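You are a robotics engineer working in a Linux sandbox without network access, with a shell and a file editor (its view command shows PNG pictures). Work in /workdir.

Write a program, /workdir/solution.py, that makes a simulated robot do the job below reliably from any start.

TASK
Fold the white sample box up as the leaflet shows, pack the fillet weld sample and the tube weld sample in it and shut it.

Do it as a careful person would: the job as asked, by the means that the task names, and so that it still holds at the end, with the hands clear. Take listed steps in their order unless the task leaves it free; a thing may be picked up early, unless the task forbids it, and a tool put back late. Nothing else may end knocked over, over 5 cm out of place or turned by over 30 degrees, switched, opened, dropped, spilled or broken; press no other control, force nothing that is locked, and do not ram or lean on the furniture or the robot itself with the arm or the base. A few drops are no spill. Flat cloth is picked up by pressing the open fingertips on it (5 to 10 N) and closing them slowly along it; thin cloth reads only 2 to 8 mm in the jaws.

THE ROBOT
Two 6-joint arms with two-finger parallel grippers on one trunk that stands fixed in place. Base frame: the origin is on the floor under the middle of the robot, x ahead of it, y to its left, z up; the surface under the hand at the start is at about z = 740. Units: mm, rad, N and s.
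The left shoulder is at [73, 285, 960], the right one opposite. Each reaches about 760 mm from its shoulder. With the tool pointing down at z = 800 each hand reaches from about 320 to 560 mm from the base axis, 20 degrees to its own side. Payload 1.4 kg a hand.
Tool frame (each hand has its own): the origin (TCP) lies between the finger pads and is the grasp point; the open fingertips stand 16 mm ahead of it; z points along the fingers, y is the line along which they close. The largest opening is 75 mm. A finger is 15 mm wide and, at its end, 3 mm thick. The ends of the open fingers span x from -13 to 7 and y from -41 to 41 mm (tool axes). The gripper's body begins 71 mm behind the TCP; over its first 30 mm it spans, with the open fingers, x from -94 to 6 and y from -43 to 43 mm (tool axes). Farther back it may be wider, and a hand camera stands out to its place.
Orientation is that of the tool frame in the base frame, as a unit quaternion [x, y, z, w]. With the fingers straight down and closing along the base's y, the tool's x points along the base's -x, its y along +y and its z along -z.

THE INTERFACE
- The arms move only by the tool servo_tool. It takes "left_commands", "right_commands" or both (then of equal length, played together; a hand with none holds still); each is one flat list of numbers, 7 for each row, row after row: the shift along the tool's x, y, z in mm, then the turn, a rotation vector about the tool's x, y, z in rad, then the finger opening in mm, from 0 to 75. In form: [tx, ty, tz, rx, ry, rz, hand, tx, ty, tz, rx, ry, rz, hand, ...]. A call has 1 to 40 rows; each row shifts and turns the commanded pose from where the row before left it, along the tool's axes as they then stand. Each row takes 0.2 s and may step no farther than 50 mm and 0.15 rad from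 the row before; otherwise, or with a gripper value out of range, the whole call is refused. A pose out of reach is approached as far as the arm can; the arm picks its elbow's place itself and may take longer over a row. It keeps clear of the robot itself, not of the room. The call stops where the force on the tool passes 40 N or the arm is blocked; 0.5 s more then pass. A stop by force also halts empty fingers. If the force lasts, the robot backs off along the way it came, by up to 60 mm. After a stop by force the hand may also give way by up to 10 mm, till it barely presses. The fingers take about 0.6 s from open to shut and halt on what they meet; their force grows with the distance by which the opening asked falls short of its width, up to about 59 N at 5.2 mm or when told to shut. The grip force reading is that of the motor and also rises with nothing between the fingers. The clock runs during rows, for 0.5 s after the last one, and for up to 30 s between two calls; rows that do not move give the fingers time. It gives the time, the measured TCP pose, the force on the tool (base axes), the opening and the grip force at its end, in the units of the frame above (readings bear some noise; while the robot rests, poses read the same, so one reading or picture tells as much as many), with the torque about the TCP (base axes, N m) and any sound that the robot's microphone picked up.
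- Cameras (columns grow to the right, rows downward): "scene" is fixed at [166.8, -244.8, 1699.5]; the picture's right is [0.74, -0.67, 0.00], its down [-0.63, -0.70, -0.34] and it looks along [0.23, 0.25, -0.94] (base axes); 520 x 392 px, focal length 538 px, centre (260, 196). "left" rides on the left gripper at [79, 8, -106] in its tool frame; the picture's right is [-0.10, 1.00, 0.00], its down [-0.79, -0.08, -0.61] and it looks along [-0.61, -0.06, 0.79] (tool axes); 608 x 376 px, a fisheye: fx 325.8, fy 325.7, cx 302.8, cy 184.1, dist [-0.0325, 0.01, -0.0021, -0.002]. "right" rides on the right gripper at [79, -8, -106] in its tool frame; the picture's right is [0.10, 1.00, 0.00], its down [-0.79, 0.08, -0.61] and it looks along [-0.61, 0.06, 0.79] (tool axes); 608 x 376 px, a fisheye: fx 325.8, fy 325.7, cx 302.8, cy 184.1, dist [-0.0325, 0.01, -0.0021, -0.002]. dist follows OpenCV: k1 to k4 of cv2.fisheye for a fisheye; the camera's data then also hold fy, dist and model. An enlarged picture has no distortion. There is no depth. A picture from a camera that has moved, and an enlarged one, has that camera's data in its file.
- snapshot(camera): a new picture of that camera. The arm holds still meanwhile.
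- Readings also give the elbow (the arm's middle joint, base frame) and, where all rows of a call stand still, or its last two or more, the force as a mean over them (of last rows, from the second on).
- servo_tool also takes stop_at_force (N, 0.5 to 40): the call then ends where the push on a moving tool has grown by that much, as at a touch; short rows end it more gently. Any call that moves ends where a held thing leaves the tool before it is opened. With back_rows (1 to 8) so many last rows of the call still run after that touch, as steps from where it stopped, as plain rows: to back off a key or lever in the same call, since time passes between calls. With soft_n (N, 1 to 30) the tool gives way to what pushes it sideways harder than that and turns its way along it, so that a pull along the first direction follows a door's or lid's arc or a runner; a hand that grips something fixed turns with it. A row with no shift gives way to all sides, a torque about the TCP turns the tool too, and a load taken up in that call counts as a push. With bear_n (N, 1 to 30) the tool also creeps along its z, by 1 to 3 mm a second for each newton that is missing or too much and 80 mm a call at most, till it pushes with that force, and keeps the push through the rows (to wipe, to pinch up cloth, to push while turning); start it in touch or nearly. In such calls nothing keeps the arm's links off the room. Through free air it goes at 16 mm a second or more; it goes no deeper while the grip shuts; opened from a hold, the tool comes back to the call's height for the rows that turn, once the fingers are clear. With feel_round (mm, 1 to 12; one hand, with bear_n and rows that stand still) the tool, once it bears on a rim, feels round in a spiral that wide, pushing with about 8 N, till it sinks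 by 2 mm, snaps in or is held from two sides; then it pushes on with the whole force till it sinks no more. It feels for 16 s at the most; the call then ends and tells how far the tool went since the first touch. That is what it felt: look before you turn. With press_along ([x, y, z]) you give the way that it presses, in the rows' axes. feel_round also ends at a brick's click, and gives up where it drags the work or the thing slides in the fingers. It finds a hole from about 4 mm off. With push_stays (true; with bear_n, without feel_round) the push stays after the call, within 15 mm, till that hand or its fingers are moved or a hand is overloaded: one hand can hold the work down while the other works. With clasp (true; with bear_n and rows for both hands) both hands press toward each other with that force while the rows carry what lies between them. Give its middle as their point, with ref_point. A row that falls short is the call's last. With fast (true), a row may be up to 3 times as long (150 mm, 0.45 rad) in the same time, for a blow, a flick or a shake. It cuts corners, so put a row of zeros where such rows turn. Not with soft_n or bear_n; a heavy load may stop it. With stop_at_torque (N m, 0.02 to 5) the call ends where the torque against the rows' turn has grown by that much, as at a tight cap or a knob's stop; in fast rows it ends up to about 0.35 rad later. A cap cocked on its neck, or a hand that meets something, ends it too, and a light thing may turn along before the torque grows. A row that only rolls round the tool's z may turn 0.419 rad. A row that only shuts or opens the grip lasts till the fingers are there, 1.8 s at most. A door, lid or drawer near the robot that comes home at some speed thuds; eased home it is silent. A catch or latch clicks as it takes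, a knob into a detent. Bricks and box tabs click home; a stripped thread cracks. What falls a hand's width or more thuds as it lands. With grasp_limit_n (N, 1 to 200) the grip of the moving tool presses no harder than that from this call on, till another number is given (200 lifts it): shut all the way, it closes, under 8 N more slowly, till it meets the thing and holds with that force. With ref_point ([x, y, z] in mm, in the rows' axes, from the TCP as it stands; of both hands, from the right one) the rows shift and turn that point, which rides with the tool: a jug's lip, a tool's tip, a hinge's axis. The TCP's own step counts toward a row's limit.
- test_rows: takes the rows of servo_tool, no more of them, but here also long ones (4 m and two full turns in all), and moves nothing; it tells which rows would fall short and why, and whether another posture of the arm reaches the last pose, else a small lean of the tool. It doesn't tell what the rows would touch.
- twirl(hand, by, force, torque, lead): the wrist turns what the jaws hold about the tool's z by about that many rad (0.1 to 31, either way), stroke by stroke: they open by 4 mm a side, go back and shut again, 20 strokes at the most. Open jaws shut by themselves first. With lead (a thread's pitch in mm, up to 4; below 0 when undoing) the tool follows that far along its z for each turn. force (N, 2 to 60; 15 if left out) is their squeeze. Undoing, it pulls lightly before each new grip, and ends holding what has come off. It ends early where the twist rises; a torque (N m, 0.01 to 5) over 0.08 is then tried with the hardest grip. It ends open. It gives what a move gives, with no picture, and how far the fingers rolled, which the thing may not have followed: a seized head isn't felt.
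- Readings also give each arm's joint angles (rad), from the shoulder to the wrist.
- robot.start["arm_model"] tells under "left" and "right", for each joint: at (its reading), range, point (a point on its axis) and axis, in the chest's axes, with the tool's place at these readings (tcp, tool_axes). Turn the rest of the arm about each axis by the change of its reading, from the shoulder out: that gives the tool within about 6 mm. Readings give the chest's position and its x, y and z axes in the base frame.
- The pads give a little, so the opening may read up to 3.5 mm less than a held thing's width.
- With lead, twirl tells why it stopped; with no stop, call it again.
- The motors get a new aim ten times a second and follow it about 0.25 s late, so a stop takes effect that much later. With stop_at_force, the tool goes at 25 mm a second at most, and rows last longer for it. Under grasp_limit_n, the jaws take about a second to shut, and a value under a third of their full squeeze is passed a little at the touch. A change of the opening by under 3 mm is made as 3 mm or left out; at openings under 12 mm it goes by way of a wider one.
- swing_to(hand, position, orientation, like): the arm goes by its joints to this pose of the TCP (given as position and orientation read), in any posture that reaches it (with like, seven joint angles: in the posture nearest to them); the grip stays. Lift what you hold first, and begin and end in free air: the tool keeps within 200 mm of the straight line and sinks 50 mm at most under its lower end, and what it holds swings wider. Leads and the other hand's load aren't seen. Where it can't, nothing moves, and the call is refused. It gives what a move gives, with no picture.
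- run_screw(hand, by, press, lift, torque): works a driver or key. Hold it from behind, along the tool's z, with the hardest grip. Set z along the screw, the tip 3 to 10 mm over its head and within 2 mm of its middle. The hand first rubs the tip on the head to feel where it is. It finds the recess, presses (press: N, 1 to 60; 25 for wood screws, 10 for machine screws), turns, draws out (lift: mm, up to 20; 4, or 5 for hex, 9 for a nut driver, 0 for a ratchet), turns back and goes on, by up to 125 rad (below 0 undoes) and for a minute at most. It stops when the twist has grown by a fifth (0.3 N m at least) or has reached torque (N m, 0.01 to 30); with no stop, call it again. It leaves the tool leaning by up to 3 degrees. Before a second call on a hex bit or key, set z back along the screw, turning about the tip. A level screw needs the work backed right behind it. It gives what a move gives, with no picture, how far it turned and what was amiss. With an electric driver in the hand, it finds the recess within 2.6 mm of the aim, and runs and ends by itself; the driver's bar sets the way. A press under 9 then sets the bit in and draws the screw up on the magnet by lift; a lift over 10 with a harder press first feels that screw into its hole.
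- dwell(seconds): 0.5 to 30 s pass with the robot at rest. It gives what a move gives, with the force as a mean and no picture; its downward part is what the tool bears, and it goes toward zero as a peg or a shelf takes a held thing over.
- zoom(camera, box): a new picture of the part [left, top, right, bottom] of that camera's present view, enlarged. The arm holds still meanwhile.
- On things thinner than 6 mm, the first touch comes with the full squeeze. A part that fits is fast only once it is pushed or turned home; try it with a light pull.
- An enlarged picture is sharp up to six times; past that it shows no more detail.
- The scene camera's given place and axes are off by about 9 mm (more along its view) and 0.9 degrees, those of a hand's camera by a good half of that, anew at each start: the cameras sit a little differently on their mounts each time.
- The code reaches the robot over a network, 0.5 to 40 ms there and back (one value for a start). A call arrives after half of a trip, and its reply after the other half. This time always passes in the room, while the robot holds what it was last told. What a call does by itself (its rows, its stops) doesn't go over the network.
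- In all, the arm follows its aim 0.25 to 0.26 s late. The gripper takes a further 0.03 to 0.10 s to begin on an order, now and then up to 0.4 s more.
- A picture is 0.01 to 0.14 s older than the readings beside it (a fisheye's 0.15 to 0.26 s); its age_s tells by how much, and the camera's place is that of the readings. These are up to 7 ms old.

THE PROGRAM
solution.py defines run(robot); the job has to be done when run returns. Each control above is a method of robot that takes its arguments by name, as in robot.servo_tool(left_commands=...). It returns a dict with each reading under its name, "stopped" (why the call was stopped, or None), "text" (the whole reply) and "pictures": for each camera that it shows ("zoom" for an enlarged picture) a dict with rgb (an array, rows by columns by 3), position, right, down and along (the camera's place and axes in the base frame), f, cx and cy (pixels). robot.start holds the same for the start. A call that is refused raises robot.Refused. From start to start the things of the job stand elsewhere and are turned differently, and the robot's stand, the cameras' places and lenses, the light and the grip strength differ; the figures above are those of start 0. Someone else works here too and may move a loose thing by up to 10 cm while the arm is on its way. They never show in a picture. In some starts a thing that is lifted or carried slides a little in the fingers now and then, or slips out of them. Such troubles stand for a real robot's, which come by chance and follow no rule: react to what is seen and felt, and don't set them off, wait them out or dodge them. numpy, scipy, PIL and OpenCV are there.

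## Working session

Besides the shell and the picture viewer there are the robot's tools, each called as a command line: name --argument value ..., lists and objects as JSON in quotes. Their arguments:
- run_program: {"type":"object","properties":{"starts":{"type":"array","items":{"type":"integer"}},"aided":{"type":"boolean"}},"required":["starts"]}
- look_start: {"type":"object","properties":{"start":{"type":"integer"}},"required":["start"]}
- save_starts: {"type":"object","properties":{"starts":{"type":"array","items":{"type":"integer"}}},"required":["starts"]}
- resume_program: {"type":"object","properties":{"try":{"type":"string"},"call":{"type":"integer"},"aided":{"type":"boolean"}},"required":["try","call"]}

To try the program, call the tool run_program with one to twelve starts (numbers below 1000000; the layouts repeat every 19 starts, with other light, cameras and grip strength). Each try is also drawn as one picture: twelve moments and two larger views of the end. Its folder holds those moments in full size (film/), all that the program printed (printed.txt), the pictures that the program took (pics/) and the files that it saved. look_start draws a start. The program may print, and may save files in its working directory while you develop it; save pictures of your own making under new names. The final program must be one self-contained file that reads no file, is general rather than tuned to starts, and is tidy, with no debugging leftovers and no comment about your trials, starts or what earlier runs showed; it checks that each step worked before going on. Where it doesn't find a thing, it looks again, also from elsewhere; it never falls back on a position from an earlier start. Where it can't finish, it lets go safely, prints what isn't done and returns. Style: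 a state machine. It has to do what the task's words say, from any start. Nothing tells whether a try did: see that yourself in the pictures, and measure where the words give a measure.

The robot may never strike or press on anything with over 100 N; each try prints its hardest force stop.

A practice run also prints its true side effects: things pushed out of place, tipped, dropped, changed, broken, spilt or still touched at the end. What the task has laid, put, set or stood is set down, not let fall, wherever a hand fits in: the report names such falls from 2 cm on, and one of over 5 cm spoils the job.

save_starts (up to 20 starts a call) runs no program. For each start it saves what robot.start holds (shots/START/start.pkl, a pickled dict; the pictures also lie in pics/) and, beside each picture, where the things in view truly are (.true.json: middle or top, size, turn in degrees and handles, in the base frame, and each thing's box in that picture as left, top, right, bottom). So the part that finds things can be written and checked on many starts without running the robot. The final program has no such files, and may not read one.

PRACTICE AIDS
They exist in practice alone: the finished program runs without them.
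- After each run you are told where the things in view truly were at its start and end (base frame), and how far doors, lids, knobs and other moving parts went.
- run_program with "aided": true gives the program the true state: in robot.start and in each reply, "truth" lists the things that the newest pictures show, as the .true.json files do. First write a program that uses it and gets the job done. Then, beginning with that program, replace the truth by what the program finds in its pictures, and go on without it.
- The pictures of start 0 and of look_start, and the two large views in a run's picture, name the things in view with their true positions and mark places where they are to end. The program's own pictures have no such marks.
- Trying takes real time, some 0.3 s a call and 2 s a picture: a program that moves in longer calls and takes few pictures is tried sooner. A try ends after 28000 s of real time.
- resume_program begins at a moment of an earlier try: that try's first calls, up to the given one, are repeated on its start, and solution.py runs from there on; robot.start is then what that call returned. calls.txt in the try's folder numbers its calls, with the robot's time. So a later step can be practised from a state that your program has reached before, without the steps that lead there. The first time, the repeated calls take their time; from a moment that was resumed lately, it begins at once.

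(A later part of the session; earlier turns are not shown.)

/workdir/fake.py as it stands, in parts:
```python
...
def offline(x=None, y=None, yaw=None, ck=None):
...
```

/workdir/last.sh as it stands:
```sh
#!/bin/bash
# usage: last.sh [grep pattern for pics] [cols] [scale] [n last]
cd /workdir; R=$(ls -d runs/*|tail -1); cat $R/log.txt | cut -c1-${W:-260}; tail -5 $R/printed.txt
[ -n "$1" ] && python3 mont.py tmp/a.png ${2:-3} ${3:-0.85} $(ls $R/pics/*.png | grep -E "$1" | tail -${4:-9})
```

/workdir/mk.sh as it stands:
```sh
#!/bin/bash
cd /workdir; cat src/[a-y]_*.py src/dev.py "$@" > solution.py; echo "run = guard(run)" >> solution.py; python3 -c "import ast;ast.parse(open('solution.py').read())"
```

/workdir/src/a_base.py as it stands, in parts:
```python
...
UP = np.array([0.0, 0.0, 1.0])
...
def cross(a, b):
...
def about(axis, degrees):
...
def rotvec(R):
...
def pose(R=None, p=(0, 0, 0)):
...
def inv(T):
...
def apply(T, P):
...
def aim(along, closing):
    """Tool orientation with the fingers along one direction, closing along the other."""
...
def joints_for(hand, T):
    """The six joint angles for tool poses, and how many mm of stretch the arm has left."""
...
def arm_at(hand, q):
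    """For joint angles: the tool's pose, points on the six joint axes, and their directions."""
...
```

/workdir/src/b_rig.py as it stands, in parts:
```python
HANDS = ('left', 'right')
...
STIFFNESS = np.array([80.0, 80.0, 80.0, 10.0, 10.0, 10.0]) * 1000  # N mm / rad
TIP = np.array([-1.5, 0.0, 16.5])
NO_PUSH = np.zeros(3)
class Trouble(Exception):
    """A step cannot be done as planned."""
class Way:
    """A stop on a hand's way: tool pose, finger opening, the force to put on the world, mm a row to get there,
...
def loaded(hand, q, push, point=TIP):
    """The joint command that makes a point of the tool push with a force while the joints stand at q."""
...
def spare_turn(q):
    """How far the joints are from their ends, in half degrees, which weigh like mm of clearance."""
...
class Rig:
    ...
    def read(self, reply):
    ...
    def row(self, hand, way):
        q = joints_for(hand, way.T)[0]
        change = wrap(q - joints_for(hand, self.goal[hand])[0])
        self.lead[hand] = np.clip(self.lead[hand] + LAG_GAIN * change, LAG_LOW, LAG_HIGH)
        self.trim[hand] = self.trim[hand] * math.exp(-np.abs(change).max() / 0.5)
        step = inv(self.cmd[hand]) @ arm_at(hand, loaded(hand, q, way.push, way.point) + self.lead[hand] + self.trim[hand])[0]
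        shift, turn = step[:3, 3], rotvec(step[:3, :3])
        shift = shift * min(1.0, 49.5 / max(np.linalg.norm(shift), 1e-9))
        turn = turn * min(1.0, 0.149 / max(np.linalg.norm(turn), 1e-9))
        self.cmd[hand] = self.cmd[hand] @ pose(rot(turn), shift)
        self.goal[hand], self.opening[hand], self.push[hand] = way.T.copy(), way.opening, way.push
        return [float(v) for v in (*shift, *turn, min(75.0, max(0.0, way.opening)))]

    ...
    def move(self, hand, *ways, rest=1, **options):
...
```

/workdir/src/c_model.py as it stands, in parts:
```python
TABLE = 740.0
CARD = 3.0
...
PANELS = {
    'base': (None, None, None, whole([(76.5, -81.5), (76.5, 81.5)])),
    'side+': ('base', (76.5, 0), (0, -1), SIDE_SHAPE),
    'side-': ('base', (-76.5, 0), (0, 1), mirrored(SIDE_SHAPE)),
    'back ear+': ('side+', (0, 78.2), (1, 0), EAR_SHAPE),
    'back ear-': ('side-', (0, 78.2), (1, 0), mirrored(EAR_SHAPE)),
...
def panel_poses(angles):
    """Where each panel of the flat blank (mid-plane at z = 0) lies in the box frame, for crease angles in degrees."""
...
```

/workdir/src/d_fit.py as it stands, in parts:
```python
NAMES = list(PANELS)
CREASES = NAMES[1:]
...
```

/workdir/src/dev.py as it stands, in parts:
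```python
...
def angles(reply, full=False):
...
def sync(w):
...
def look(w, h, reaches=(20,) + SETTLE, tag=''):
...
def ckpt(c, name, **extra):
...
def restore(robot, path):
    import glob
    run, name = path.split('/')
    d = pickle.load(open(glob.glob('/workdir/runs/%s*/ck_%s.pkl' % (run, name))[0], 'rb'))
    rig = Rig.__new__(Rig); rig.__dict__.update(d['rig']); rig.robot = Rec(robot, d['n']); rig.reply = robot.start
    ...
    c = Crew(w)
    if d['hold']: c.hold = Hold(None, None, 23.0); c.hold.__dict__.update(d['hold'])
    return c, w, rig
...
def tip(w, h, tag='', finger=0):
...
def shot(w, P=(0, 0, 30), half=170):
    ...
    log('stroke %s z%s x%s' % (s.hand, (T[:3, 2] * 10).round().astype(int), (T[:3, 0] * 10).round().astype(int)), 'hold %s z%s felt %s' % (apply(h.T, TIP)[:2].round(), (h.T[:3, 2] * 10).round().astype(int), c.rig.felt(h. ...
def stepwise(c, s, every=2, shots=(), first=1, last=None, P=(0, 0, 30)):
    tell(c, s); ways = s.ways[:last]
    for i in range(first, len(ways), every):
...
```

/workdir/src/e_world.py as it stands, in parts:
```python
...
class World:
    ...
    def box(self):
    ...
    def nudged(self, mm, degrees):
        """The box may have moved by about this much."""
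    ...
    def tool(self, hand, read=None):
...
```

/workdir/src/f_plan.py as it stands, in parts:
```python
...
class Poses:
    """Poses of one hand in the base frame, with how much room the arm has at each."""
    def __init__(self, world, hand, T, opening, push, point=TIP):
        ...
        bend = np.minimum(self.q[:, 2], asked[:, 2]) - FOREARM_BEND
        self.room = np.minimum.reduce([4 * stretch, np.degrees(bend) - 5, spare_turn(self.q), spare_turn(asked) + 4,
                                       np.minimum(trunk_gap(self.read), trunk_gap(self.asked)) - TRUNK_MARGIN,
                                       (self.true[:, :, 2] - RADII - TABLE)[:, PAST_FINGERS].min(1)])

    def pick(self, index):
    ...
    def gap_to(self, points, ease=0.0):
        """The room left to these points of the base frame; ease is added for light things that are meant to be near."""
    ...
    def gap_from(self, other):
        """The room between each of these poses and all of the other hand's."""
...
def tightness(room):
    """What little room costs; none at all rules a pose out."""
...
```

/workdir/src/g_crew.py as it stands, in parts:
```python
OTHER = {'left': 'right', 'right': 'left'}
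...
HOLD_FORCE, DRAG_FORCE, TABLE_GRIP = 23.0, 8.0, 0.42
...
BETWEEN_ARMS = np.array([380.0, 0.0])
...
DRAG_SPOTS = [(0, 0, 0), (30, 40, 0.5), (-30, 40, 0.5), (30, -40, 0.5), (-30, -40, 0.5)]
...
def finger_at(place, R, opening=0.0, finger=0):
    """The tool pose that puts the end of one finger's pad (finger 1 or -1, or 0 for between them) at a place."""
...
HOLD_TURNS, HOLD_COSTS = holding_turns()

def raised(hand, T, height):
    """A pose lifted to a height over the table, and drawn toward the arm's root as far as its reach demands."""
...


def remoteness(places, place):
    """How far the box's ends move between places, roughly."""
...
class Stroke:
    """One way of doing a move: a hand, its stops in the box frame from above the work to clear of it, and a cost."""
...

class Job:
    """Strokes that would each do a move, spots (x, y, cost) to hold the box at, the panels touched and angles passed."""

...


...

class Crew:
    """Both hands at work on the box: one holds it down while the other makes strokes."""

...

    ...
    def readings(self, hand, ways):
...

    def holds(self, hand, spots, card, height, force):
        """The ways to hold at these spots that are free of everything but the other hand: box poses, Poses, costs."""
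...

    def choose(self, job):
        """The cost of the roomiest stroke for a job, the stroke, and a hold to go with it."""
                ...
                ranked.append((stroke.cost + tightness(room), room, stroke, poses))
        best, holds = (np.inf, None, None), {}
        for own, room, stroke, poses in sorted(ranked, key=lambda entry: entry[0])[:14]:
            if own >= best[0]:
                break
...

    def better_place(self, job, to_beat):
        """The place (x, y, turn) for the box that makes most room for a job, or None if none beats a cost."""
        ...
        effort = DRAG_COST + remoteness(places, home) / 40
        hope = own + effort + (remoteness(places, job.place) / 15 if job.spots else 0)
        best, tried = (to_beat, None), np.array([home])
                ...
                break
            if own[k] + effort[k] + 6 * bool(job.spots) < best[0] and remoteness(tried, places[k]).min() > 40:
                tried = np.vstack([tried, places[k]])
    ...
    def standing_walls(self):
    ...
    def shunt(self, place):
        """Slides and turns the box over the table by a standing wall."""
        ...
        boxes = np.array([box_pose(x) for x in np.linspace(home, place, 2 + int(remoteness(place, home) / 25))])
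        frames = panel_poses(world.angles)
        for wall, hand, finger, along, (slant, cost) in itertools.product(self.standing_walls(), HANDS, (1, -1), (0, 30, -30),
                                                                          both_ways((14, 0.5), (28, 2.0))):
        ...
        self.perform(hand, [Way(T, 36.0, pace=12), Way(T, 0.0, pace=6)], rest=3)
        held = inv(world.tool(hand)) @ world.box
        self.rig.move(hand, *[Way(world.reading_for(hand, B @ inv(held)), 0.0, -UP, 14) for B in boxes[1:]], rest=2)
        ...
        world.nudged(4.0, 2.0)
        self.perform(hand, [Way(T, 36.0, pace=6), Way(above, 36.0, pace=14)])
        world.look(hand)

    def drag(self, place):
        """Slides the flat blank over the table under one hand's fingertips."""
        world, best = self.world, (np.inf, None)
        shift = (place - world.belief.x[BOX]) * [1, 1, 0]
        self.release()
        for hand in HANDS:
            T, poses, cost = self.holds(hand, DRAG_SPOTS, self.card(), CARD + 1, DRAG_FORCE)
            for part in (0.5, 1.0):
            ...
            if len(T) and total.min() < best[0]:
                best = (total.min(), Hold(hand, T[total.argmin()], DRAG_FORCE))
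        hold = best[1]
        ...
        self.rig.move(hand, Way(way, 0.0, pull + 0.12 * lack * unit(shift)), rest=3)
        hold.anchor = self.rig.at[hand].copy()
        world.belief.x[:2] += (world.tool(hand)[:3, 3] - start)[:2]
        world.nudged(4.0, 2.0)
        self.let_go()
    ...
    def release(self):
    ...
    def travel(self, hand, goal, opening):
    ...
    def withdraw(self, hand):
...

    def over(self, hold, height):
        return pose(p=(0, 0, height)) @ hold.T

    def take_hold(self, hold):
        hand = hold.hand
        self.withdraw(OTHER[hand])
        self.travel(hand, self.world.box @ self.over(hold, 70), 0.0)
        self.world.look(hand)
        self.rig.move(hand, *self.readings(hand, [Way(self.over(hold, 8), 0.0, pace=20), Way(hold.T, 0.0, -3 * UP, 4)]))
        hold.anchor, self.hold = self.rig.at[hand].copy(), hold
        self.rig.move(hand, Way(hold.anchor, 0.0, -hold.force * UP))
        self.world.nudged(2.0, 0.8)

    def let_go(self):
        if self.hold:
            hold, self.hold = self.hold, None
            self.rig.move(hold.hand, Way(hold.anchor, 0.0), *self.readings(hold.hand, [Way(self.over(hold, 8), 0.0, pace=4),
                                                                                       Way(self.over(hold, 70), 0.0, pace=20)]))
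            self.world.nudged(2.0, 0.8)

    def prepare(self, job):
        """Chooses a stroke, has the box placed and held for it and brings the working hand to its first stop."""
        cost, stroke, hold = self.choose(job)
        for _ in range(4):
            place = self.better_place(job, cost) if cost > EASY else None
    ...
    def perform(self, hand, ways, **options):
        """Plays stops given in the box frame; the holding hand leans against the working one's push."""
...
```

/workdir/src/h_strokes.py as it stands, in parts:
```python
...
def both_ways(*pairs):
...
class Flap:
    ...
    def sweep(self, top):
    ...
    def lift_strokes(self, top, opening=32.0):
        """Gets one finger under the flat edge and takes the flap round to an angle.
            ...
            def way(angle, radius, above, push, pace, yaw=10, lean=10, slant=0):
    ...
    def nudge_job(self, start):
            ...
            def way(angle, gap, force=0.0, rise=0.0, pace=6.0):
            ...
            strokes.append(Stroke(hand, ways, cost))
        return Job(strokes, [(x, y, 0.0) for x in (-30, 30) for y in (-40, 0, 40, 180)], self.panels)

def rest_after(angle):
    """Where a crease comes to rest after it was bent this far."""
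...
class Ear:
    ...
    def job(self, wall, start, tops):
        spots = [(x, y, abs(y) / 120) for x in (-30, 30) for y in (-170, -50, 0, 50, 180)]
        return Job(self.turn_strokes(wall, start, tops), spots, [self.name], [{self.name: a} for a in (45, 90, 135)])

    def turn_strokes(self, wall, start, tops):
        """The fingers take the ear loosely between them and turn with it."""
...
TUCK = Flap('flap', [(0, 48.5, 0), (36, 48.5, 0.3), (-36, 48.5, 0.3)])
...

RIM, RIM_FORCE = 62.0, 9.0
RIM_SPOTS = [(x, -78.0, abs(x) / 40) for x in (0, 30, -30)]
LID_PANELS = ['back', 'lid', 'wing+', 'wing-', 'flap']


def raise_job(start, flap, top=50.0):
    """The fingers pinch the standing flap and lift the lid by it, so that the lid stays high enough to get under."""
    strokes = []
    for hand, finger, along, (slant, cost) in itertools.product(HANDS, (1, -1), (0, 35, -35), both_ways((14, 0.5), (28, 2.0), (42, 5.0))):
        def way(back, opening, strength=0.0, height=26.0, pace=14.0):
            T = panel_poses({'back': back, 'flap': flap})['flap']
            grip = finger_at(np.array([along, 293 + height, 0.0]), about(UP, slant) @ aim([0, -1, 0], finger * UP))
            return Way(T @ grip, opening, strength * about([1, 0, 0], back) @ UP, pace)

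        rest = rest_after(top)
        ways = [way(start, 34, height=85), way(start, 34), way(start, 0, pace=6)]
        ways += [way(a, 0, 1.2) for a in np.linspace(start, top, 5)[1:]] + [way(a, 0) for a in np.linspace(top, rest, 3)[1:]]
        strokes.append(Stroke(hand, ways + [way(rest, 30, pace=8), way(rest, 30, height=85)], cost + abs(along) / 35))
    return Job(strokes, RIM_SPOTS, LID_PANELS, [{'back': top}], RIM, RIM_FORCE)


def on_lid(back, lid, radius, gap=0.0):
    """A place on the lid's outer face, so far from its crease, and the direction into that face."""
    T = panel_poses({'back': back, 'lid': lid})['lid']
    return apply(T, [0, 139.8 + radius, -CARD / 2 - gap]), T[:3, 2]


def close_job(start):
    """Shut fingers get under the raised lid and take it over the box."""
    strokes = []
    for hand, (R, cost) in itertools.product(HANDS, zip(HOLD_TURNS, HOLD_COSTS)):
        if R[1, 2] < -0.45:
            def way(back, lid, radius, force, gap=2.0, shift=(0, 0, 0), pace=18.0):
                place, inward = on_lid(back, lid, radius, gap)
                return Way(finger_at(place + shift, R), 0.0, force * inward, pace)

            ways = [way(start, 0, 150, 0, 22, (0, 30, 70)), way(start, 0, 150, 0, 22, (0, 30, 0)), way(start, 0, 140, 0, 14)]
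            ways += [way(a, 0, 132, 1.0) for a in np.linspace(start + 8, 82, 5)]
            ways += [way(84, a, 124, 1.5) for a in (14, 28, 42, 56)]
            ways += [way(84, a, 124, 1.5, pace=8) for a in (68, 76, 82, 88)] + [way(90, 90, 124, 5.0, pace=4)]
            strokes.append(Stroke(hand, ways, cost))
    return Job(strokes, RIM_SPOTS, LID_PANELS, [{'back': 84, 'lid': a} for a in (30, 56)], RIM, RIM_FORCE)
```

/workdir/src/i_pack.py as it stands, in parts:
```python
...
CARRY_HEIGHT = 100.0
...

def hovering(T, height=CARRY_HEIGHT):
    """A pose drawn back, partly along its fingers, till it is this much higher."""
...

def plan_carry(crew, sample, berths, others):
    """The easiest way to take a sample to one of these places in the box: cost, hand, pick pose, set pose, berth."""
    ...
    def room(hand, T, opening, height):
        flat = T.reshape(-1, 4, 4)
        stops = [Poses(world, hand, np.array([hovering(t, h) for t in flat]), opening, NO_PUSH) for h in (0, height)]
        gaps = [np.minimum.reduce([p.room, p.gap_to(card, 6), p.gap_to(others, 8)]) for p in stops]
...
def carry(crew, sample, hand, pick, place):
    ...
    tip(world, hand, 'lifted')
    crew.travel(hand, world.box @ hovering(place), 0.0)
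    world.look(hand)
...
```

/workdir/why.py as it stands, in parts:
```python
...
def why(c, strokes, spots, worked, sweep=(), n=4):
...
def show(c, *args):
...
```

View /workdir/tmp/a.png

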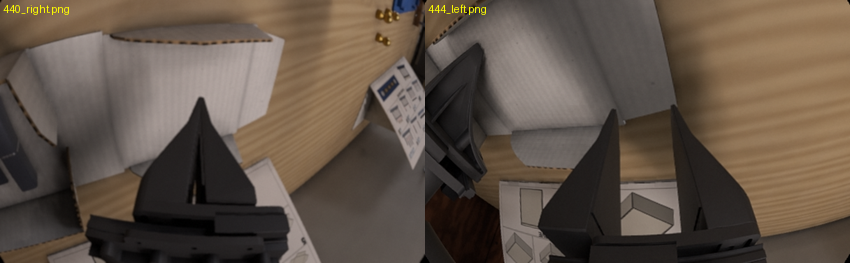

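```bash
cd /workdir; cat > t22.py <<'E'
exec(open('/workdir/why.py').read())
def off(h,T,F):
    q=joints_for(h,T)[0]; qa=loaded(h,q,np.array([0,0,-F])); D=inv(T)@arm_at(h,qa)[0]
    return 'shift %.0f turn %.0f joints %s'%(np.linalg.norm(D[:3,3]),np.degrees(np.linalg.norm(rotvec(D[:3,:3]))),np.degrees(qa-q).round())
c,w,rig=offline(ck='056/wing-')
job=Job(TUCK.lift_strokes(168), [(x, y, 0) for x in (-35, 0, 35) for y in (180, 195)], TUCK.panels, TUCK.sweep(162))
_,s,h=c.choose(job); print('blocked at', off(h.hand,w.box@h.T,20.7), '| full', off(h.hand,w.box@h.T,23))
for f in sorted(glob.glob('runs/*/ck_*.pkl')):
    d=pickle.load(open(f,'rb'))
    if d.get('hold') and f>'runs/037':
        h=d['hold']['hand']; D=inv(d['rig']['at'][h])@d['rig']['cmd'][h]
        print(f[5:], 'shift %.0f turn %.0f'%(np.linalg.norm(D[:3,3]),np.degrees(np.linalg.norm(rotvec(D[:3,:3])))))
E
python3 t22.py | head -30; grep -h "blocked" runs/*/log.txt | cut -c1-150
```

```text
blocked at shift 137 turn 23 joints [ 0.  7.  4. 10. 10. -3.] | full shift 152 turn 26 joints [ 0.  8.  5. 11. 11. -3.]
037_start1/ck_backear+.pkl shift 91 turn 12
037_start1/ck_side+.pkl shift 94 turn 18
037_start1/ck_side-.pkl shift 91 turn 17
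038_start1/ck_backear+.pkl shift 91 turn 12
038_start1/ck_backear-.pkl shift 46 turn 9
038_start1/ck_frontear+.pkl shift 38 turn 11
038_start1/ck_frontear-.pkl shift 38 turn 11
038_start1/ck_side-.pkl shift 95 turn 18
039_start1/ck_front.pkl shift 67 turn 12
039_start1/ck_preroll.pkl shift 102 turn 20
039_start1/ck_roll.pkl shift 103 turn 20
040_start1/ck_roll.pkl shift 102 turn 20
041_start1/ck_roll.pkl shift 114 turn 22
042_start1/ck_pinch.pkl shift 110 turn 21
042_start1/ck_squeezed.pkl shift 120 turn 23
043_start1/ck_nudged.pkl shift 97 turn 15
043_start1/ck_preroll.pkl shift 94 turn 18
043_start1/ck_rolled.pkl shift 94 turn 18
044_start1/ck_deep.pkl shift 120 turn 23
053_start1/ck_flap.pkl shift 113 turn 18
053_start1/ck_wing+.pkl shift 75 turn 13
053_start1/ck_wing-.pkl shift 114 turn 19
054_start1/ck_flap.pkl shift 113 turn 18
054_start1/ck_wing-.pkl shift 111 turn 17
055_start1/ck_flap.pkl shift 112 turn 18
055_start1/ck_wing-.pkl shift 112 turn 17
056_start1/ck_wing-.pkl shift 113 turn 18
   !! call 53 servo_tool stopped in row 5 (right hand): the arm was blocked (hand on something outside); the commanded pose is now the measured one ::
the right hand was stopped at its work: stopped in row 5 (right hand): the arm was blocked (hand on something outside); the commanded pose is now the 
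   !! call 66 servo_tool stopped in row 5 (right hand): the arm was blocked (hand on something outside); the commanded pose is now the measured one ::
the right hand was stopped at its work: stopped in row 5 (right hand): the arm was blocked (hand on something outside); the commanded pose is now the 
   !! call 70 servo_tool stopped in row 5 (right hand): the arm was blocked (hand on something outside); the commanded pose is now the measured one ::
the right hand was stopped at its work: stopped in row 5 (right hand): the arm was blocked (hand on something outside); the commanded pose is now the 
   !! call 78 servo_tool stopped in row 2 (right hand): the arm was blocked (hand on something outside); the commanded pose is now the measured one ::
the right hand was stopped at its work: stopped in row 2 (right hand): the arm was blocked (hand on something outside); the commanded pose is now the 
   !! call 282 servo_tool stopped in row 4 (right hand): the arm was blocked (hand on something outside); the commanded pose is now the measured one :
<run_path>.Trouble: the right hand was stopped at its work: stopped in row 4 (right hand): the arm was blocked (hand on something outside); the comman
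   !! call 375 servo_tool stopped in row 9 (right hand): the arm was blocked (hand on something outside); the commanded pose is now the measured one :
   !! call 382 servo_tool stopped in row 3 (right hand): the arm was blocked (hand on something outside); the commanded pose is now the measured one :
<run_path>.Trouble: the left hand was stopped at its work: stopped in row 3 (right hand): the arm was blocked (hand on something outside); the command
```

```bash
cd /workdir
python3 - <<'E'
s=open('src/b_rig.py').read()
s=s.replace('''        step = inv(self.cmd[hand]) @ arm_at(hand, loaded(hand, q, way.push, way.point) + self.lead[hand] + self.trim[hand])[0]
''','''        bent = loaded(hand, q, way.push, way.point) - q
        bent *= MOST_OFFSET / max(MOST_OFFSET, np.linalg.norm(arm_at(hand, q + bent)[0][:3, 3] - way.T[:3, 3]))
        step = inv(self.cmd[hand]) @ arm_at(hand, q + bent + self.lead[hand] + self.trim[hand])[0]
''')
s=s.replace("TIP = np.array([-1.5","MOST_OFFSET = 108.0  # A command much farther than this from the hand counts as blocked.\nTIP = np.array([-1.5")
open('src/b_rig.py','w').write(s)
s=open('src/f_plan.py').read()
s=s.replace('''        self.room = np.minimum.reduce([4 * stretch, np.degrees(bend) - 5, spare_turn(self.q), spare_turn(asked) + 4,
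''','''        offset = np.linalg.norm(self.asked[:, 0] - self.read[:, 0], axis=1)
        self.room = np.minimum.reduce([4 * stretch, np.degrees(bend) - 5, spare_turn(self.q), spare_turn(asked) + 4,
                                       (MOST_OFFSET + 35 - offset) / 2,
''')
open('src/f_plan.py','w').write(s)
E
./mk.sh exp13.py
```

```text
(no output)
```

resume_program --try "056_start1" --call 369 --aided true

```text
start 1: the program ran to its end; ended at 983 s after 45 calls; force stops 1, the hardest at 40 N; side effects: none; picture: runs/058_start1/film.png
truly, at the start (base frame, mm): white sample box middle [375.0, 14.0, 741.0], turned 35.0 degrees; fillet weld sample middle [452.0, -250.0, 749.0], turned 143.0 degrees; white sample box inside top [374.0, 16.0, 743.0], turned 35.0 degrees; tube weld sample middle [317.0, -239.0, 751.0], turned -115.0 degrees; white sample box left back ear middle [227.0, 41.0, 741.0], turned to 0.0 degrees (shut 90.0, open 0.0); white sample box back wall middle [311.0, 105.0, 741.0], turned to -0.0 degrees (shut 90.0, open 0.0); white sample box left side middle [289.0, -47.0, 741.0], turned to -0.0 degrees (shut 90.0, open 0.0); white sample box left lid wing middle [171.0, 139.0, 741.0], turned to 0.0 degrees (shut 90.0, open 0.0); white sample box lid middle [249.0, 191.0, 741.0], turned to 0.0 degrees (shut 90.0, open 0.0); white sample box right back ear middle [398.0, 163.0, 741.0], turned to 0.0 degrees (shut 90.0, open 0.0); white sample box left front ear middle [351.0, -134.0, 741.0], turned to -0.0 degrees (shut 90.0, open 0.0); white sample box right side middle [461.0, 76.0, 741.0], turned to -0.0 degrees (shut 90.0, open 0.0); white sample box front wall middle [439.0, -76.0, 741.0], turned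 to -0.0 degrees (shut 90.0, open 0.0); white sample box right lid wing middle [324.0, 248.0, 741.0], turned to 0.0 degrees (shut 90.0, open 0.0); white sample box wall top middle [458.0, -102.0, 741.0], turned to -0.0 degrees (shut 90.0, open 0.0); white sample box inner wall middle [476.0, -128.0, 741.0], turned to -0.0 degrees (shut 90.0, open 0.0)
truly, at the end (base frame, mm): white sample box middle [392.0, -103.0, 741.0], turned -14.0 degrees; fillet weld sample middle [388.0, -111.0, 752.0], turned 166.0 degrees; white sample box inside top [392.0, -101.0, 743.0], turned -14.0 degrees; tube weld sample middle [396.0, -65.0, 754.0], turned 166.0 degrees; white sample box wall top middle [372.0, -179.0, 800.0], turned to 88.6 degrees (shut 90.0, open 0.0); white sample box right front ear middle [419.0, -190.0, 771.0], turned to 89.6 degrees (shut 90.0, open 0.0); white sample box front wall middle [372.0, -182.0, 771.0], turned to 89.5 degrees (shut 90.0, open 0.0); white sample box inner wall middle [373.0, -175.0, 771.0], turned to 90.7 degrees (shut 90.0, open 0.0); white sample box lid flap middle [460.0, 172.0, 804.0], turned to 85.3 degrees (shut 90.0, open 0.0); white sample box lid middle [443.0, 105.0, 761.0], turned to 14.7 degrees (shut 90.0, open 0.0); white sample box right side middle [466.0, -121.0, 771.0], turned to 89.1 degrees (shut 90.0, open 0.0); white sample box left lid wing middle [373.0, 120.0, 783.0], turned to 90.3 degrees (shut 90.0, open 0.0); white sample box right lid wing middle [513.0, 85.0, 783.0], turned to 89.8 degrees (shut 90.0, open 0.0); white sample box left side middle [317.0, -84.0, 771.0], turned to 89.1 degrees (shut 90.0, open 0.0); white sample box right back ear middle [459.0, -33.0, 771.0], turned to 77.8 degrees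 (shut 90.0, open 0.0); white sample box left back ear middle [365.0, -9.0, 771.0], turned to 77.8 degrees (shut 90.0, open 0.0)
truly, parts that move: white sample box left back ear turns from 90 (shut) to 0 (open) degrees: 0 at the start, 0 to 77.8 on the way, 77.8 at the end; white sample box back wall turns from 90 (shut) to 0 (open) degrees: -0 at the start, -0 to -0 on the way, -0 at the end; white sample box left side turns from 90 (shut) to 0 (open) degrees: -0 at the start, -0 to 89.2 on the way, 89.1 at the end; white sample box left lid wing turns from 90 (shut) to 0 (open) degrees: 0 at the start, 0 to 90.3 on the way, 90.3 at the end; white sample box lid turns from 90 (shut) to 0 (open) degrees: 0 at the start, 0 to 43.8 on the way, 14.7 at the end; white sample box right back ear turns from 90 (shut) to 0 (open) degrees: 0 at the start, 0 to 77.8 on the way, 77.8 at the end; white sample box left front ear turns from 90 (shut) to 0 (open) degrees: -0 at the start, -0 to 89.7 on the way, 89.6 at the end; white sample box right side turns from 90 (shut) to 0 (open) degrees: -0 at the start, -0 to 89.1 on the way, 89.1 at the end
```

```bash
cd /workdir; W=200 ./last.sh "right|left|zoom" 3 0.7 9 | grep -v "  look"
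```

```text
stroke left z[  0  -2 -10] x[-10   2   0] hold [-35. 180.] z[-3  5 -8] felt [ -1.  -2. -19.]
 near l tip [ -9.7 331.6   6.8] w 32 miss [ 3 -1  3] felt [ 1  0 -1] | S+=89 S-=89 be+=78 be-=78 F=90 T=89 I=91 w+=90 w-=90 box=391,-103,742,-14,0
 down l tip [ -4.8 332.7   4.1] w 32 miss [-2 -1 -1] felt [ 0  0 -3] | 
 creep True l tip [ -4.1 327.2   4.4] w 32 miss [-2  4 -2] felt [ 0 -3 -4] | 
 walk l tip [  0.3 323.5  15.4] w 32 miss [-3 -2 -2] felt [ 1 -6  0] | fl=13
  lack [-3.5 -2.5 -1.7]
  guide [ 3.1  9.7 -2. ]
 guided l tip [ -6.2 290.3  41.6] w 32 miss [ 3  9 -2] felt [ 1 -2 -4] | fl=73
stroke left z[  0  -2 -10] x[-10   2   0] hold [-35. 180.] z[-3  5 -8] felt [  1.   0. -21.]
 20 l tip [ -5.7 244.8  18.9] w 32 miss [2 4 3] felt [ 1 -1 -2] | fl=167
 25 l tip [ -2.7 279.6  92.9] w 32 miss [-1  0  2] felt [ 1  0 -1] | fl=91
CKPT flap call 392 S+=89 S-=89 be+=78 be-=78 F=90 T=89 I=91 w+=90 w-=90 fl=91
  RESEED, share 0.51
stroke left z[ 5  0 -9] x[-9  0 -5] hold [  0. -78.] z[  0   0 -10] felt [-1. -0. -7.]
 3 l tip [ -0.1 284.1  69.8] w 2 miss [ 0 -2  3] felt [-1 -1  3] | fe+=90 fe-=90 L=6 fl=89 box=391,-103,741,-14,0
 6 l tip [  0.5 196.  173.7] w 2 miss [-1  1  6] felt [-1 -2  4] | L=44 fl=78 box=392,-103,744,-14,2
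 9 l tip [  1.6 268.  100.9] w 30 miss [-2  0  3] felt [0 0 1] | L=15 fl=85 box=392,-103,741,-14,0
 10 l tip [  1.7 246.9 155.3] w 30 miss [-2 -1  3] felt [-1 -1  2] | 
CKPT raised call 404 S+=89 S-=89 be-=78 fe+=90 fe-=90 F=90 T=89 I=91 L=15 w+=90 w-=90 fl=85
stroke left z[ 3 -5 -8] x[-10  -1  -3] hold [ 30. -78.] z[-3  5 -8] felt [-1.  1. -9.]
   !! call 414 servo_tool stopped in row 5 (left hand): the force on the tool passed its limit at 40 N (the readings are from after the stop); the commanded pose is now the measured one :: stopped in 
e 1724, in stepwise
    c.perform(s.hand, ways[i:i + every]); tip(c.world, s.hand, ' %d' % min(i + every - 1, len(ways) - 1))
    ~~~~~~~~~^^^^^^^^^^^^^^^^^^^^^^^^^^^
  File "solution.py", line 1275, in perform
    raise Trouble(f'the {hand} hand was stopped at its work: {stop}')
<run_path>.Trouble: the left hand was stopped at its work: stopped in row 5 (left hand): the force on the tool passed its limit at 40 N (the readings are from after the stop); the commanded pose is no
```

View /workdir/tmp/a.png

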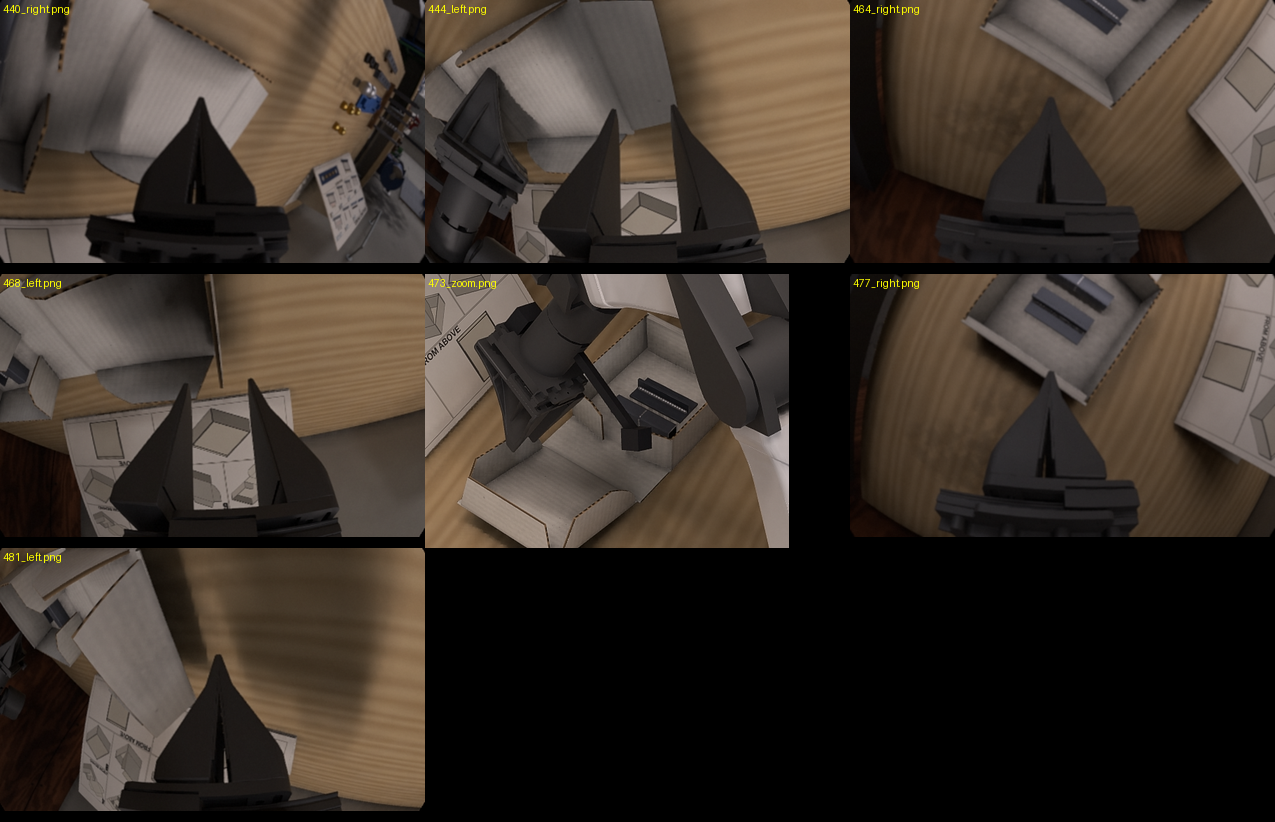

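```bash
cd /workdir
python3 - <<'E'
s=open('src/g_crew.py').read()
a=s.index("class Job:"); b=s.index("class Crew:")
s=s[:a]+'''class Holds:
    """Tool poses in the box frame at which a hand could hold the box, with their costs.

    The hand comes with its fingers this far open, shuts them on the panels named, if any, and presses down."""

    def __init__(self, T, cost, force, opening=0.0, gripped=()):
        self.T, self.cost, self.force, self.opening, self.gripped = np.array(T), np.array(cost), force, opening, list(gripped)


def pressing(spots, force=HOLD_FORCE):
    """Shut fingertips on the flat card at one of these spots (x, y, cost)."""
    T = [pose(R, (x, y, CARD + 1) - R @ TIP) for x, y, _ in spots for R in HOLD_TURNS]
    return Holds(T, [spot[2] + cost for spot in spots for cost in HOLD_COSTS], force)


def pinching(angles, walls, alongs, force):
    """The fingers on both faces of one of these standing walls, at one of these places along it."""
    frames, T, costs = panel_poses(angles), [], []
    for wall, finger, along, (slant, cost) in itertools.product(walls, (1, -1), alongs, both_ways((14, 0.5), (28, 1.5), (42, 3.5))):
        point, axis = (np.array([*v, 0.0]) for v in PANELS[wall][1:3])
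        out = cross(UP, axis)
        place = point + 38 * out + along * np.abs(axis) + 3.3 * (wall == 'front') * UP
        T.append(frames[wall] @ finger_at(place, about(UP, slant) @ aim(-out, finger * UP)))
        costs.append(cost + abs(along - alongs[0]) / 60)
    return Holds(T, costs, force, 32.0, list(walls) + ['top', 'inner', 'front ear+', 'front ear-'] * ('front' in walls))


class Job:
    """Strokes that would each do a move, the ways to hold the box meanwhile, the panels touched and the angles passed."""

    def __init__(self, strokes, holds, worked, sweep=()):
        self.strokes, self.holds, self.worked, self.sweep = strokes, holds, worked, sweep
        work = np.mean([stroke.ways[len(stroke.ways) // 2].T[:2, 3] for stroke in strokes], 0)
        self.place = np.array([*(BETWEEN_ARMS - (work + holds.T[:, :2, 3].mean(0)) / 2), 0.0]) if holds else None


class Hold:
    """A hand that holds the box down; T is its true pose in the box frame, anchor its readings there."""

    def __init__(self, hand, T, force, opening):
        self.hand, self.T, self.force, self.opening, self.anchor = hand, T, force, opening, None

    def over(self, height):
        return hovering(self.T, height, 1.0 if self.opening else 0.0)


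'''+s[b:]
s=s.replace('''def raised(hand''','''def hovering(T, height, along=0.4):
    """A pose drawn back till it is this much higher: straight up (along = 0), along its fingers (1) or in between."""
    back = (1 - along) * UP - along * T[..., :3, 2]
    T = T.copy()
    T[..., :3, 3] += back * height / back[..., 2:]
    return T


def raised(hand''')
a=s.index("    def holds(self"); b=s.index("    def better_place")
s=s[:a]+'''    def free_holds(self, hand, holds, card):
        """The holds that are free of everything but the other hand: box poses, Poses, costs."""
        T, cost = holds.T, holds.cost + 6
        if self.hold and self.hold.hand == hand and self.hold.force == holds.force:
            cost = cost - 6 * (np.abs(T - self.hold.T).max((1, 2)) < 1e-6)
        poses = Poses(self.world, hand, self.world.box @ T, holds.opening / 2, -holds.force * UP)
        keep = np.argsort(cost + tightness(poses.room))[:min(700, np.sum(poses.room > 0))]
        poses = poses.pick(keep)
        poses.room = np.minimum.reduce([poses.room, poses.gap_to(card, 4), poses.gap_to(self.world.clutter)])
        free = poses.room > 0
        return T[keep][free], poses.pick(free), cost[keep][free]

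    def choose(self, job):
        """The cost of the roomiest stroke for a job, the stroke, and a hold to go with it."""
        card = self.card(job.worked)
        ranked = []
        for stroke in job.strokes:
            poses = self.poses(stroke.hand, stroke.ways)
            room = poses.room.min()
            if room > 0:
                room = min(room, poses.gap_to(card, 8).min(), poses.gap_to(self.world.clutter).min())
            if room > 0:
                ranked.append((stroke.cost + tightness(room), stroke, poses))
        best, holds = (np.inf, None, None), {}
        for own, stroke, poses in sorted(ranked, key=lambda entry: entry[0])[:14]:
            if own >= best[0]:
                break
            if not job.holds:
                return own, stroke, None
            hand = OTHER[stroke.hand]
            if hand not in holds:
                still = [name for name in NAMES if name not in job.worked]
                swept = np.vstack([self.card(job.holds.gripped)] + [self.card(still, **angles) for angles in job.sweep])
                holds[hand] = self.free_holds(hand, job.holds, swept)
            T, held, cost = holds[hand]
            if len(T):
                total = own + cost + tightness(np.minimum(held.room, held.gap_from(poses)))
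                if total.min() < best[0]:
                    best = (total.min(), stroke, Hold(hand, T[total.argmin()], job.holds.force, job.holds.opening))
        return best

'''+s[b:]
s=s.replace("if job.spots else 0)","if job.holds else 0)").replace("bool(job.spots)","bool(job.holds)")
a=s.index("        frames = panel_poses(world.angles)\n        for wall, hand"); b=s.index("        held = inv(world.tool(hand)) @ world.box")
s=s[:a]+'''        for hand, wall in itertools.product(HANDS, self.standing_walls()):
            holds = pinching(world.angles, [wall], (0, 30, -30), 1.0)
            card = self.card(holds.gripped)
            for T, cost in zip(holds.T, holds.cost):
                hold = Hold(hand, T, holds.force, holds.opening)
                poses = Poses(world, hand, np.concatenate([boxes @ T, boxes[[0, -1]] @ hold.over(50)]), hold.opening, NO_PUSH)
                room = poses.room.min()
                if room > 0:
                    room = min(room, poses.pick([0]).gap_to(card, 8)[0], poses.gap_to(world.clutter).min())
                best = min(best, (cost + tightness(room), hold), key=lambda entry: entry[0])
        hold = best[1]
        if hold is None:
            if remoteness(place, home) < 50:
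                raise Trouble('no hand can move the box')
            return self.shunt((home + place) / 2)
        self.take_hold(hold)
        hand = hold.hand
'''+s[b:]
s=s.replace("(np.inf, None, None)\n        self.release()\n        boxes","(np.inf, None)\n        self.release()\n        boxes")
s=s.replace('''        self.perform(hand, [Way(T, 36.0, pace=6), Way(above, 36.0, pace=14)])
        world.look(hand)''','''        hold.anchor = self.rig.at[hand].copy()
        self.let_go()
        world.look(hand)''')
s=s.replace("self.holds(hand, DRAG_SPOTS, self.card(), CARD + 1, DRAG_FORCE)","self.free_holds(hand, pressing(DRAG_SPOTS, DRAG_FORCE), self.card())")
s=s.replace("Hold(hand, T[total.argmin()], DRAG_FORCE))","Hold(hand, T[total.argmin()], DRAG_FORCE, 0.0))")
a=s.index("    def over(self, hold"); b=s.index("    def prepare(")
s=s[:a]+'''    def take_hold(self, hold):
        hand, world, rig = hold.hand, self.world, self.rig
        self.withdraw(OTHER[hand])
        self.travel(hand, world.box @ hold.over(50 if hold.opening else 70), hold.opening)
        world.look(hand)
        if hold.opening:
            self.perform(hand, [Way(hold.T, hold.opening, pace=12), Way(hold.T, 0.0, pace=6)], rest=3)
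        else:
            self.perform(hand, [Way(hold.over(8), 0.0, pace=20), Way(hold.T, 0.0, -3 * UP, 4)])
        hold.anchor, self.hold = rig.at[hand].copy(), hold
        rig.move(hand, Way(hold.anchor, 0.0, -hold.force * UP))
        world.nudged(2.0, 0.8)

    def let_go(self):
        if self.hold:
            hold, self.hold = self.hold, None
            self.rig.move(hold.hand, Way(hold.anchor, 0.0), Way(hold.anchor, hold.opening, pace=6), *self.readings(
                hold.hand, [Way(hold.over(8), pace=4), Way(hold.over(50 if hold.opening else 70), pace=20)]))
            self.world.nudged(2.0, 0.8)

'''+s[b:]
open('src/g_crew.py','w').write(s)

s=open('src/f_plan.py').read()
s=s.replace("(MOST_OFFSET + 35 - offset) / 2,\n","(MOST_OFFSET + 35 - offset) / 2, np.where(apply_each(T, TIP)[:, 2] > TABLE - 3, np.inf, 0),\n").replace("apply_each(T, TIP)[:, 2]","T[:, 2, :3] @ TIP + T[:, 2, 3]")
open('src/f_plan.py','w').write(s)

s=open('src/i_pack.py').read()
s=s[:s.index("def hovering")]+s[s.index("def plan_carry"):]
s=s.replace("np.array([hovering(t, h) for t in flat])","hovering(flat, h)").replace("hovering(place)","hovering(place, CARRY_HEIGHT)")
open('src/i_pack.py','w').write(s)

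s=open('src/h_strokes.py').read()
s=s.replace("Job(strokes, [(x, y, 0.0) for x in (-30, 30) for y in (-40, 0, 40, 180)], self.panels)","Job(strokes, pressing([(x, y, 0.0) for x in (-30, 30) for y in (-40, 0, 40, 180)]), self.panels)")
s=s.replace("Job(self.turn_strokes(wall, start, tops), spots,","Job(self.turn_strokes(wall, start, tops), pressing(spots),")
s=s[:s.index("RIM, RIM_FORCE =")]+'''LID_PANELS = ['back', 'lid', 'wing+', 'wing-', 'flap']


def lid_shape(total):
    """How the back wall and the lid share a turn of the lid."""
    back = float(np.interp(total, (0, 20, 60, 100, 140, 170, 180), (0, 0, 20, 42, 66, 82, 90)))
    return {'back': back, 'lid': total - back}


def side_holds(angles):
    return pinching(angles, ['side+', 'side-'], (-35, -20), 8.0)


def raise_job(angles, top=66.0):
    """The fingers pinch the standing flap and lift the lid by it, so that the lid stays high enough to get under."""
    strokes, start = [], angles['back'] + angles['lid']
    for hand, finger, along, (slant, cost) in itertools.product(HANDS, (1, -1), (0, 35, -35), both_ways((14, 0.5), (28, 2.0), (42, 5.0))):
        def way(total, opening, strength=0.0, height=26.0, pace=14.0):
            T = panel_poses({**lid_shape(total), 'flap': angles['flap']})['flap']
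            grip = finger_at(np.array([along, 293 + height, 0.0]), about(UP, slant) @ aim([0, -1, 0], finger * UP))
            return Way(T @ grip, opening, strength * about([1, 0, 0], total) @ UP, pace)

        rest = rest_after(top) - 7
        ways = [way(start, 34, height=85), way(start, 34), way(start, 0, pace=6)]
        ways += [way(a, 0, 1.5) for a in np.linspace(start, top, 5)[1:]] + [way(a, 0) for a in np.linspace(top, rest, 3)[1:]]
        strokes.append(Stroke(hand, ways + [way(rest, 30, pace=8), way(rest, 30, height=85)], cost + abs(along) / 35))
    return Job(strokes, side_holds(angles), LID_PANELS, [lid_shape(top)])


def close_job(angles):
    """Shut fingers get under the raised lid and take it over the box."""
    strokes, start = [], angles['back'] + angles['lid']
    for hand, (R, cost) in itertools.product(HANDS, zip(HOLD_TURNS, HOLD_COSTS)):
        if R[1, 2] < -0.45:
            def way(total, radius, force, gap=2.0, shift=(0, 0, 0), pace=18.0):
                T = panel_poses(lid_shape(total))['lid']
                return Way(finger_at(apply(T, [0, 139.8 + radius, -CARD / 2 - gap]) + shift, R), 0.0, force * T[:3, 2], pace)

            ways = [way(start, 150, 0, 22, (0, 30, 80)), way(start, 150, 0, 22, (0, 30, 0)), way(start, 135, 0, 14)]
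            ways += [way(a, np.interp(a, (30, 70), (125, 108)), 1.5) for a in np.linspace(start + 10, 140, 9)]
            ways += [way(a, 112, 2.0, pace=8) for a in (150, 158, 164, 170, 175)] + [way(180, 115, 6.0, pace=4)]
            strokes.append(Stroke(hand, ways, cost))
    return Job(strokes, side_holds(angles), LID_PANELS, [lid_shape(a) for a in (110, 140)])
'''
open('src/h_strokes.py','w').write(s)
s=open('src/dev.py').read()
s=s.replace("Hold(None, None, 23.0)","Hold(None, None, 23.0, 0.0)")
s=s.replace("def stepwise(c, s, every=2, shots=(), first=1, last=None, P=(0, 0, 30)):","def stepwise(c, s, every=2, shots=(), first=1, last=None, P=(0, 0, 30), scene=False):")
s=s.replace("c.perform(s.hand, ways[i:i + every]); tip(","c.perform(s.hand, ways[i:i + every]); scene and shot(c.world, (0, 70, 60), 200); tip(")
open('src/dev.py','w').write(s)
s=open('fake.py').read(); open('fake.py','w').write(s.replace("Hold(None, None, 23.0)","Hold(None, None, 23.0, 0.0)"))
E
cat > t21.py <<'E'
exec(open('/workdir/why.py').read())
c,w,rig=offline(ck='058/flap'); c.hold=None
for f,b in ((raise_job,0),(close_job,23)):
    w.belief.x[3+CREASES.index('lid')]=b; job=f(w.angles)
    cost=show(c,job)[0]; t=time.time(); p=c.better_place(job,cost); print(p if p is None else p*[1,1,57.3], '%.0fs'%(time.time()-t))
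    if p is not None: w.belief.x[:3]=p; show(c,job)
E
python3 t21.py
```

```text
12 l z[ 7  0 -7] x[-7  0 -7] hold [ 77. -35.] z[  0   2 -10] x[  0 -10  -2] 0.2s
None 1s
23 l z[ 0 -5 -8] x[ 0  8 -5] hold [ 77. -35.] z[  0   2 -10] x[ 0 10  2] 0.3s
None 7s
```

```bash
cd /workdir; cat > exp13.py <<'E'


def run(robot):
    c, w, rig = restore(robot, '058/flap'); sync(w)
    stepwise(c, c.prepare(raise_job(w.angles)), 3, scene=True); ckpt(c, 'raised')
    s = c.prepare(close_job(w.angles))
    stepwise(c, s, 2, last=12, scene=True); h = c.hold.hand; ckpt(c, 'held')
    hold, c.hold = c.hold, None
    rig.move(h, Way(hold.anchor, 0.0), Way(hold.anchor, 20.0, pace=6), *c.readings(h, [Way(hold.over(30), 20.0, pace=8), Way(pose(p=(0, -90, 0)) @ hold.over(40), 75.0, pace=14)])); tip(w, h, 'left')
    ckpt(c, 'half')
    for i in range(12, len(s.ways)):
        c.perform(s.hand, s.ways[i:i + 1]); shot(w, (0, 0, 60), 130); tip(w, s.hand, ' %d' % i)
    keep(w, h, 'mid'); ckpt(c, 'down')
E
./mk.sh exp13.py
```

```text
(no output)
```

resume_program --try "058_start1" --call 392 --aided true

```text
start 1: the program ran to its end; ended at 1022 s after 50 calls; force stops 0; side effects: sample box lid is still touched; picture: runs/059_start1/film.png
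truly, at the start (base frame, mm): white sample box middle [375.0, 14.0, 741.0], turned 35.0 degrees; fillet weld sample middle [452.0, -250.0, 749.0], turned 143.0 degrees; white sample box inside top [374.0, 16.0, 743.0], turned 35.0 degrees; tube weld sample middle [317.0, -239.0, 751.0], turned -115.0 degrees; white sample box left back ear middle [227.0, 41.0, 741.0], turned to 0.0 degrees (shut 90.0, open 0.0); white sample box back wall middle [311.0, 105.0, 741.0], turned to -0.0 degrees (shut 90.0, open 0.0); white sample box left side middle [289.0, -47.0, 741.0], turned to -0.0 degrees (shut 90.0, open 0.0); white sample box left lid wing middle [171.0, 139.0, 741.0], turned to 0.0 degrees (shut 90.0, open 0.0); white sample box lid middle [249.0, 191.0, 741.0], turned to 0.0 degrees (shut 90.0, open 0.0); white sample box right back ear middle [398.0, 163.0, 741.0], turned to 0.0 degrees (shut 90.0, open 0.0); white sample box left front ear middle [351.0, -134.0, 741.0], turned to -0.0 degrees (shut 90.0, open 0.0); white sample box right side middle [461.0, 76.0, 741.0], turned to -0.0 degrees (shut 90.0, open 0.0); white sample box front wall middle [439.0, -76.0, 741.0], turned to -0.0 degrees (shut 90.0, open 0.0); white sample box right lid wing middle [324.0, 248.0, 741.0], turned to 0.0 degrees (shut 90.0, open 0.0); white sample box wall top middle [458.0, -102.0, 741.0], turned to -0.0 degrees (shut 90.0, open 0.0); white sample box inner wall middle [476.0, -128.0, 741.0], turned to -0.0 degrees (shut 90.0, open 0.0)
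truly, at the end (base frame, mm): white sample box middle [386.0, -131.0, 741.0], turned -15.0 degrees; fillet weld sample middle [382.0, -143.0, 752.0], turned 169.0 degrees; tube weld sample middle [385.0, -110.0, 754.0], turned 173.0 degrees; white sample box lid middle [401.0, -77.0, 800.0], turned to 125.5 degrees (shut 90.0, open 0.0); white sample box lid flap middle [380.0, -154.0, 801.0], turned to 91.1 degrees (shut 90.0, open 0.0); white sample box right front ear middle [412.0, -220.0, 771.0], turned to 89.6 degrees (shut 90.0, open 0.0); white sample box left lid wing middle [337.0, -70.0, 781.0], turned to 110.8 degrees (shut 90.0, open 0.0); white sample box wall top middle [366.0, -207.0, 800.0], turned to 88.4 degrees (shut 90.0, open 0.0); white sample box right lid wing middle [460.0, -104.0, 781.0], turned to 110.7 degrees (shut 90.0, open 0.0); white sample box left side middle [312.0, -111.0, 771.0], turned to 88.9 degrees (shut 90.0, open 0.0); white sample box left back ear middle [329.0, -65.0, 771.0], turned to 172.0 degrees (shut 90.0, open 0.0); white sample box front wall middle [365.0, -210.0, 771.0], turned to 89.5 degrees (shut 90.0, open 0.0); white sample box right side middle [461.0, -152.0, 771.0], turned to 88.9 degrees (shut 90.0, open 0.0); white sample box right back ear middle [470.0, -103.0, 771.0], turned to 172.0 degrees (shut 90.0, open 0.0); white sample box inner wall middle [367.0, -203.0, 771.0], turned to 90.9 degrees (shut 90.0, open 0.0); white sample box back wall middle [414.0, -30.0, 759.0], turned to 36.0 degrees (shut 90.0, open 0.0)
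truly, parts that move: white sample box left back ear turns from 90 (shut) to 0 (open) degrees: 0 at the start, 0 to 172 on the way, 172 at the end; white sample box back wall turns from 90 (shut) to 0 (open) degrees: -0 at the start, -0.4 to 36 on the way, 36 at the end; white sample box left side turns from 90 (shut) to 0 (open) degrees: -0 at the start, -0 to 89.2 on the way, 88.9 at the end; white sample box left lid wing turns from 90 (shut) to 0 (open) degrees: 0 at the start, 0 to 126.4 on the way, 110.8 at the end; white sample box lid turns from 90 (shut) to 0 (open) degrees: 0 at the start, 0 to 125.5 on the way, 125.5 at the end; white sample box right back ear turns from 90 (shut) to 0 (open) degrees: 0 at the start, 0 to 172 on the way, 172 at the end; white sample box left front ear turns from 90 (shut) to 0 (open) degrees: -0 at the start, -0 to -0 on the way, -0 at the end; white sample box right side turns from 90 (shut) to 0 (open) degrees: -0 at the start, -0 to 90.6 on the way, 88.9 at the end
```

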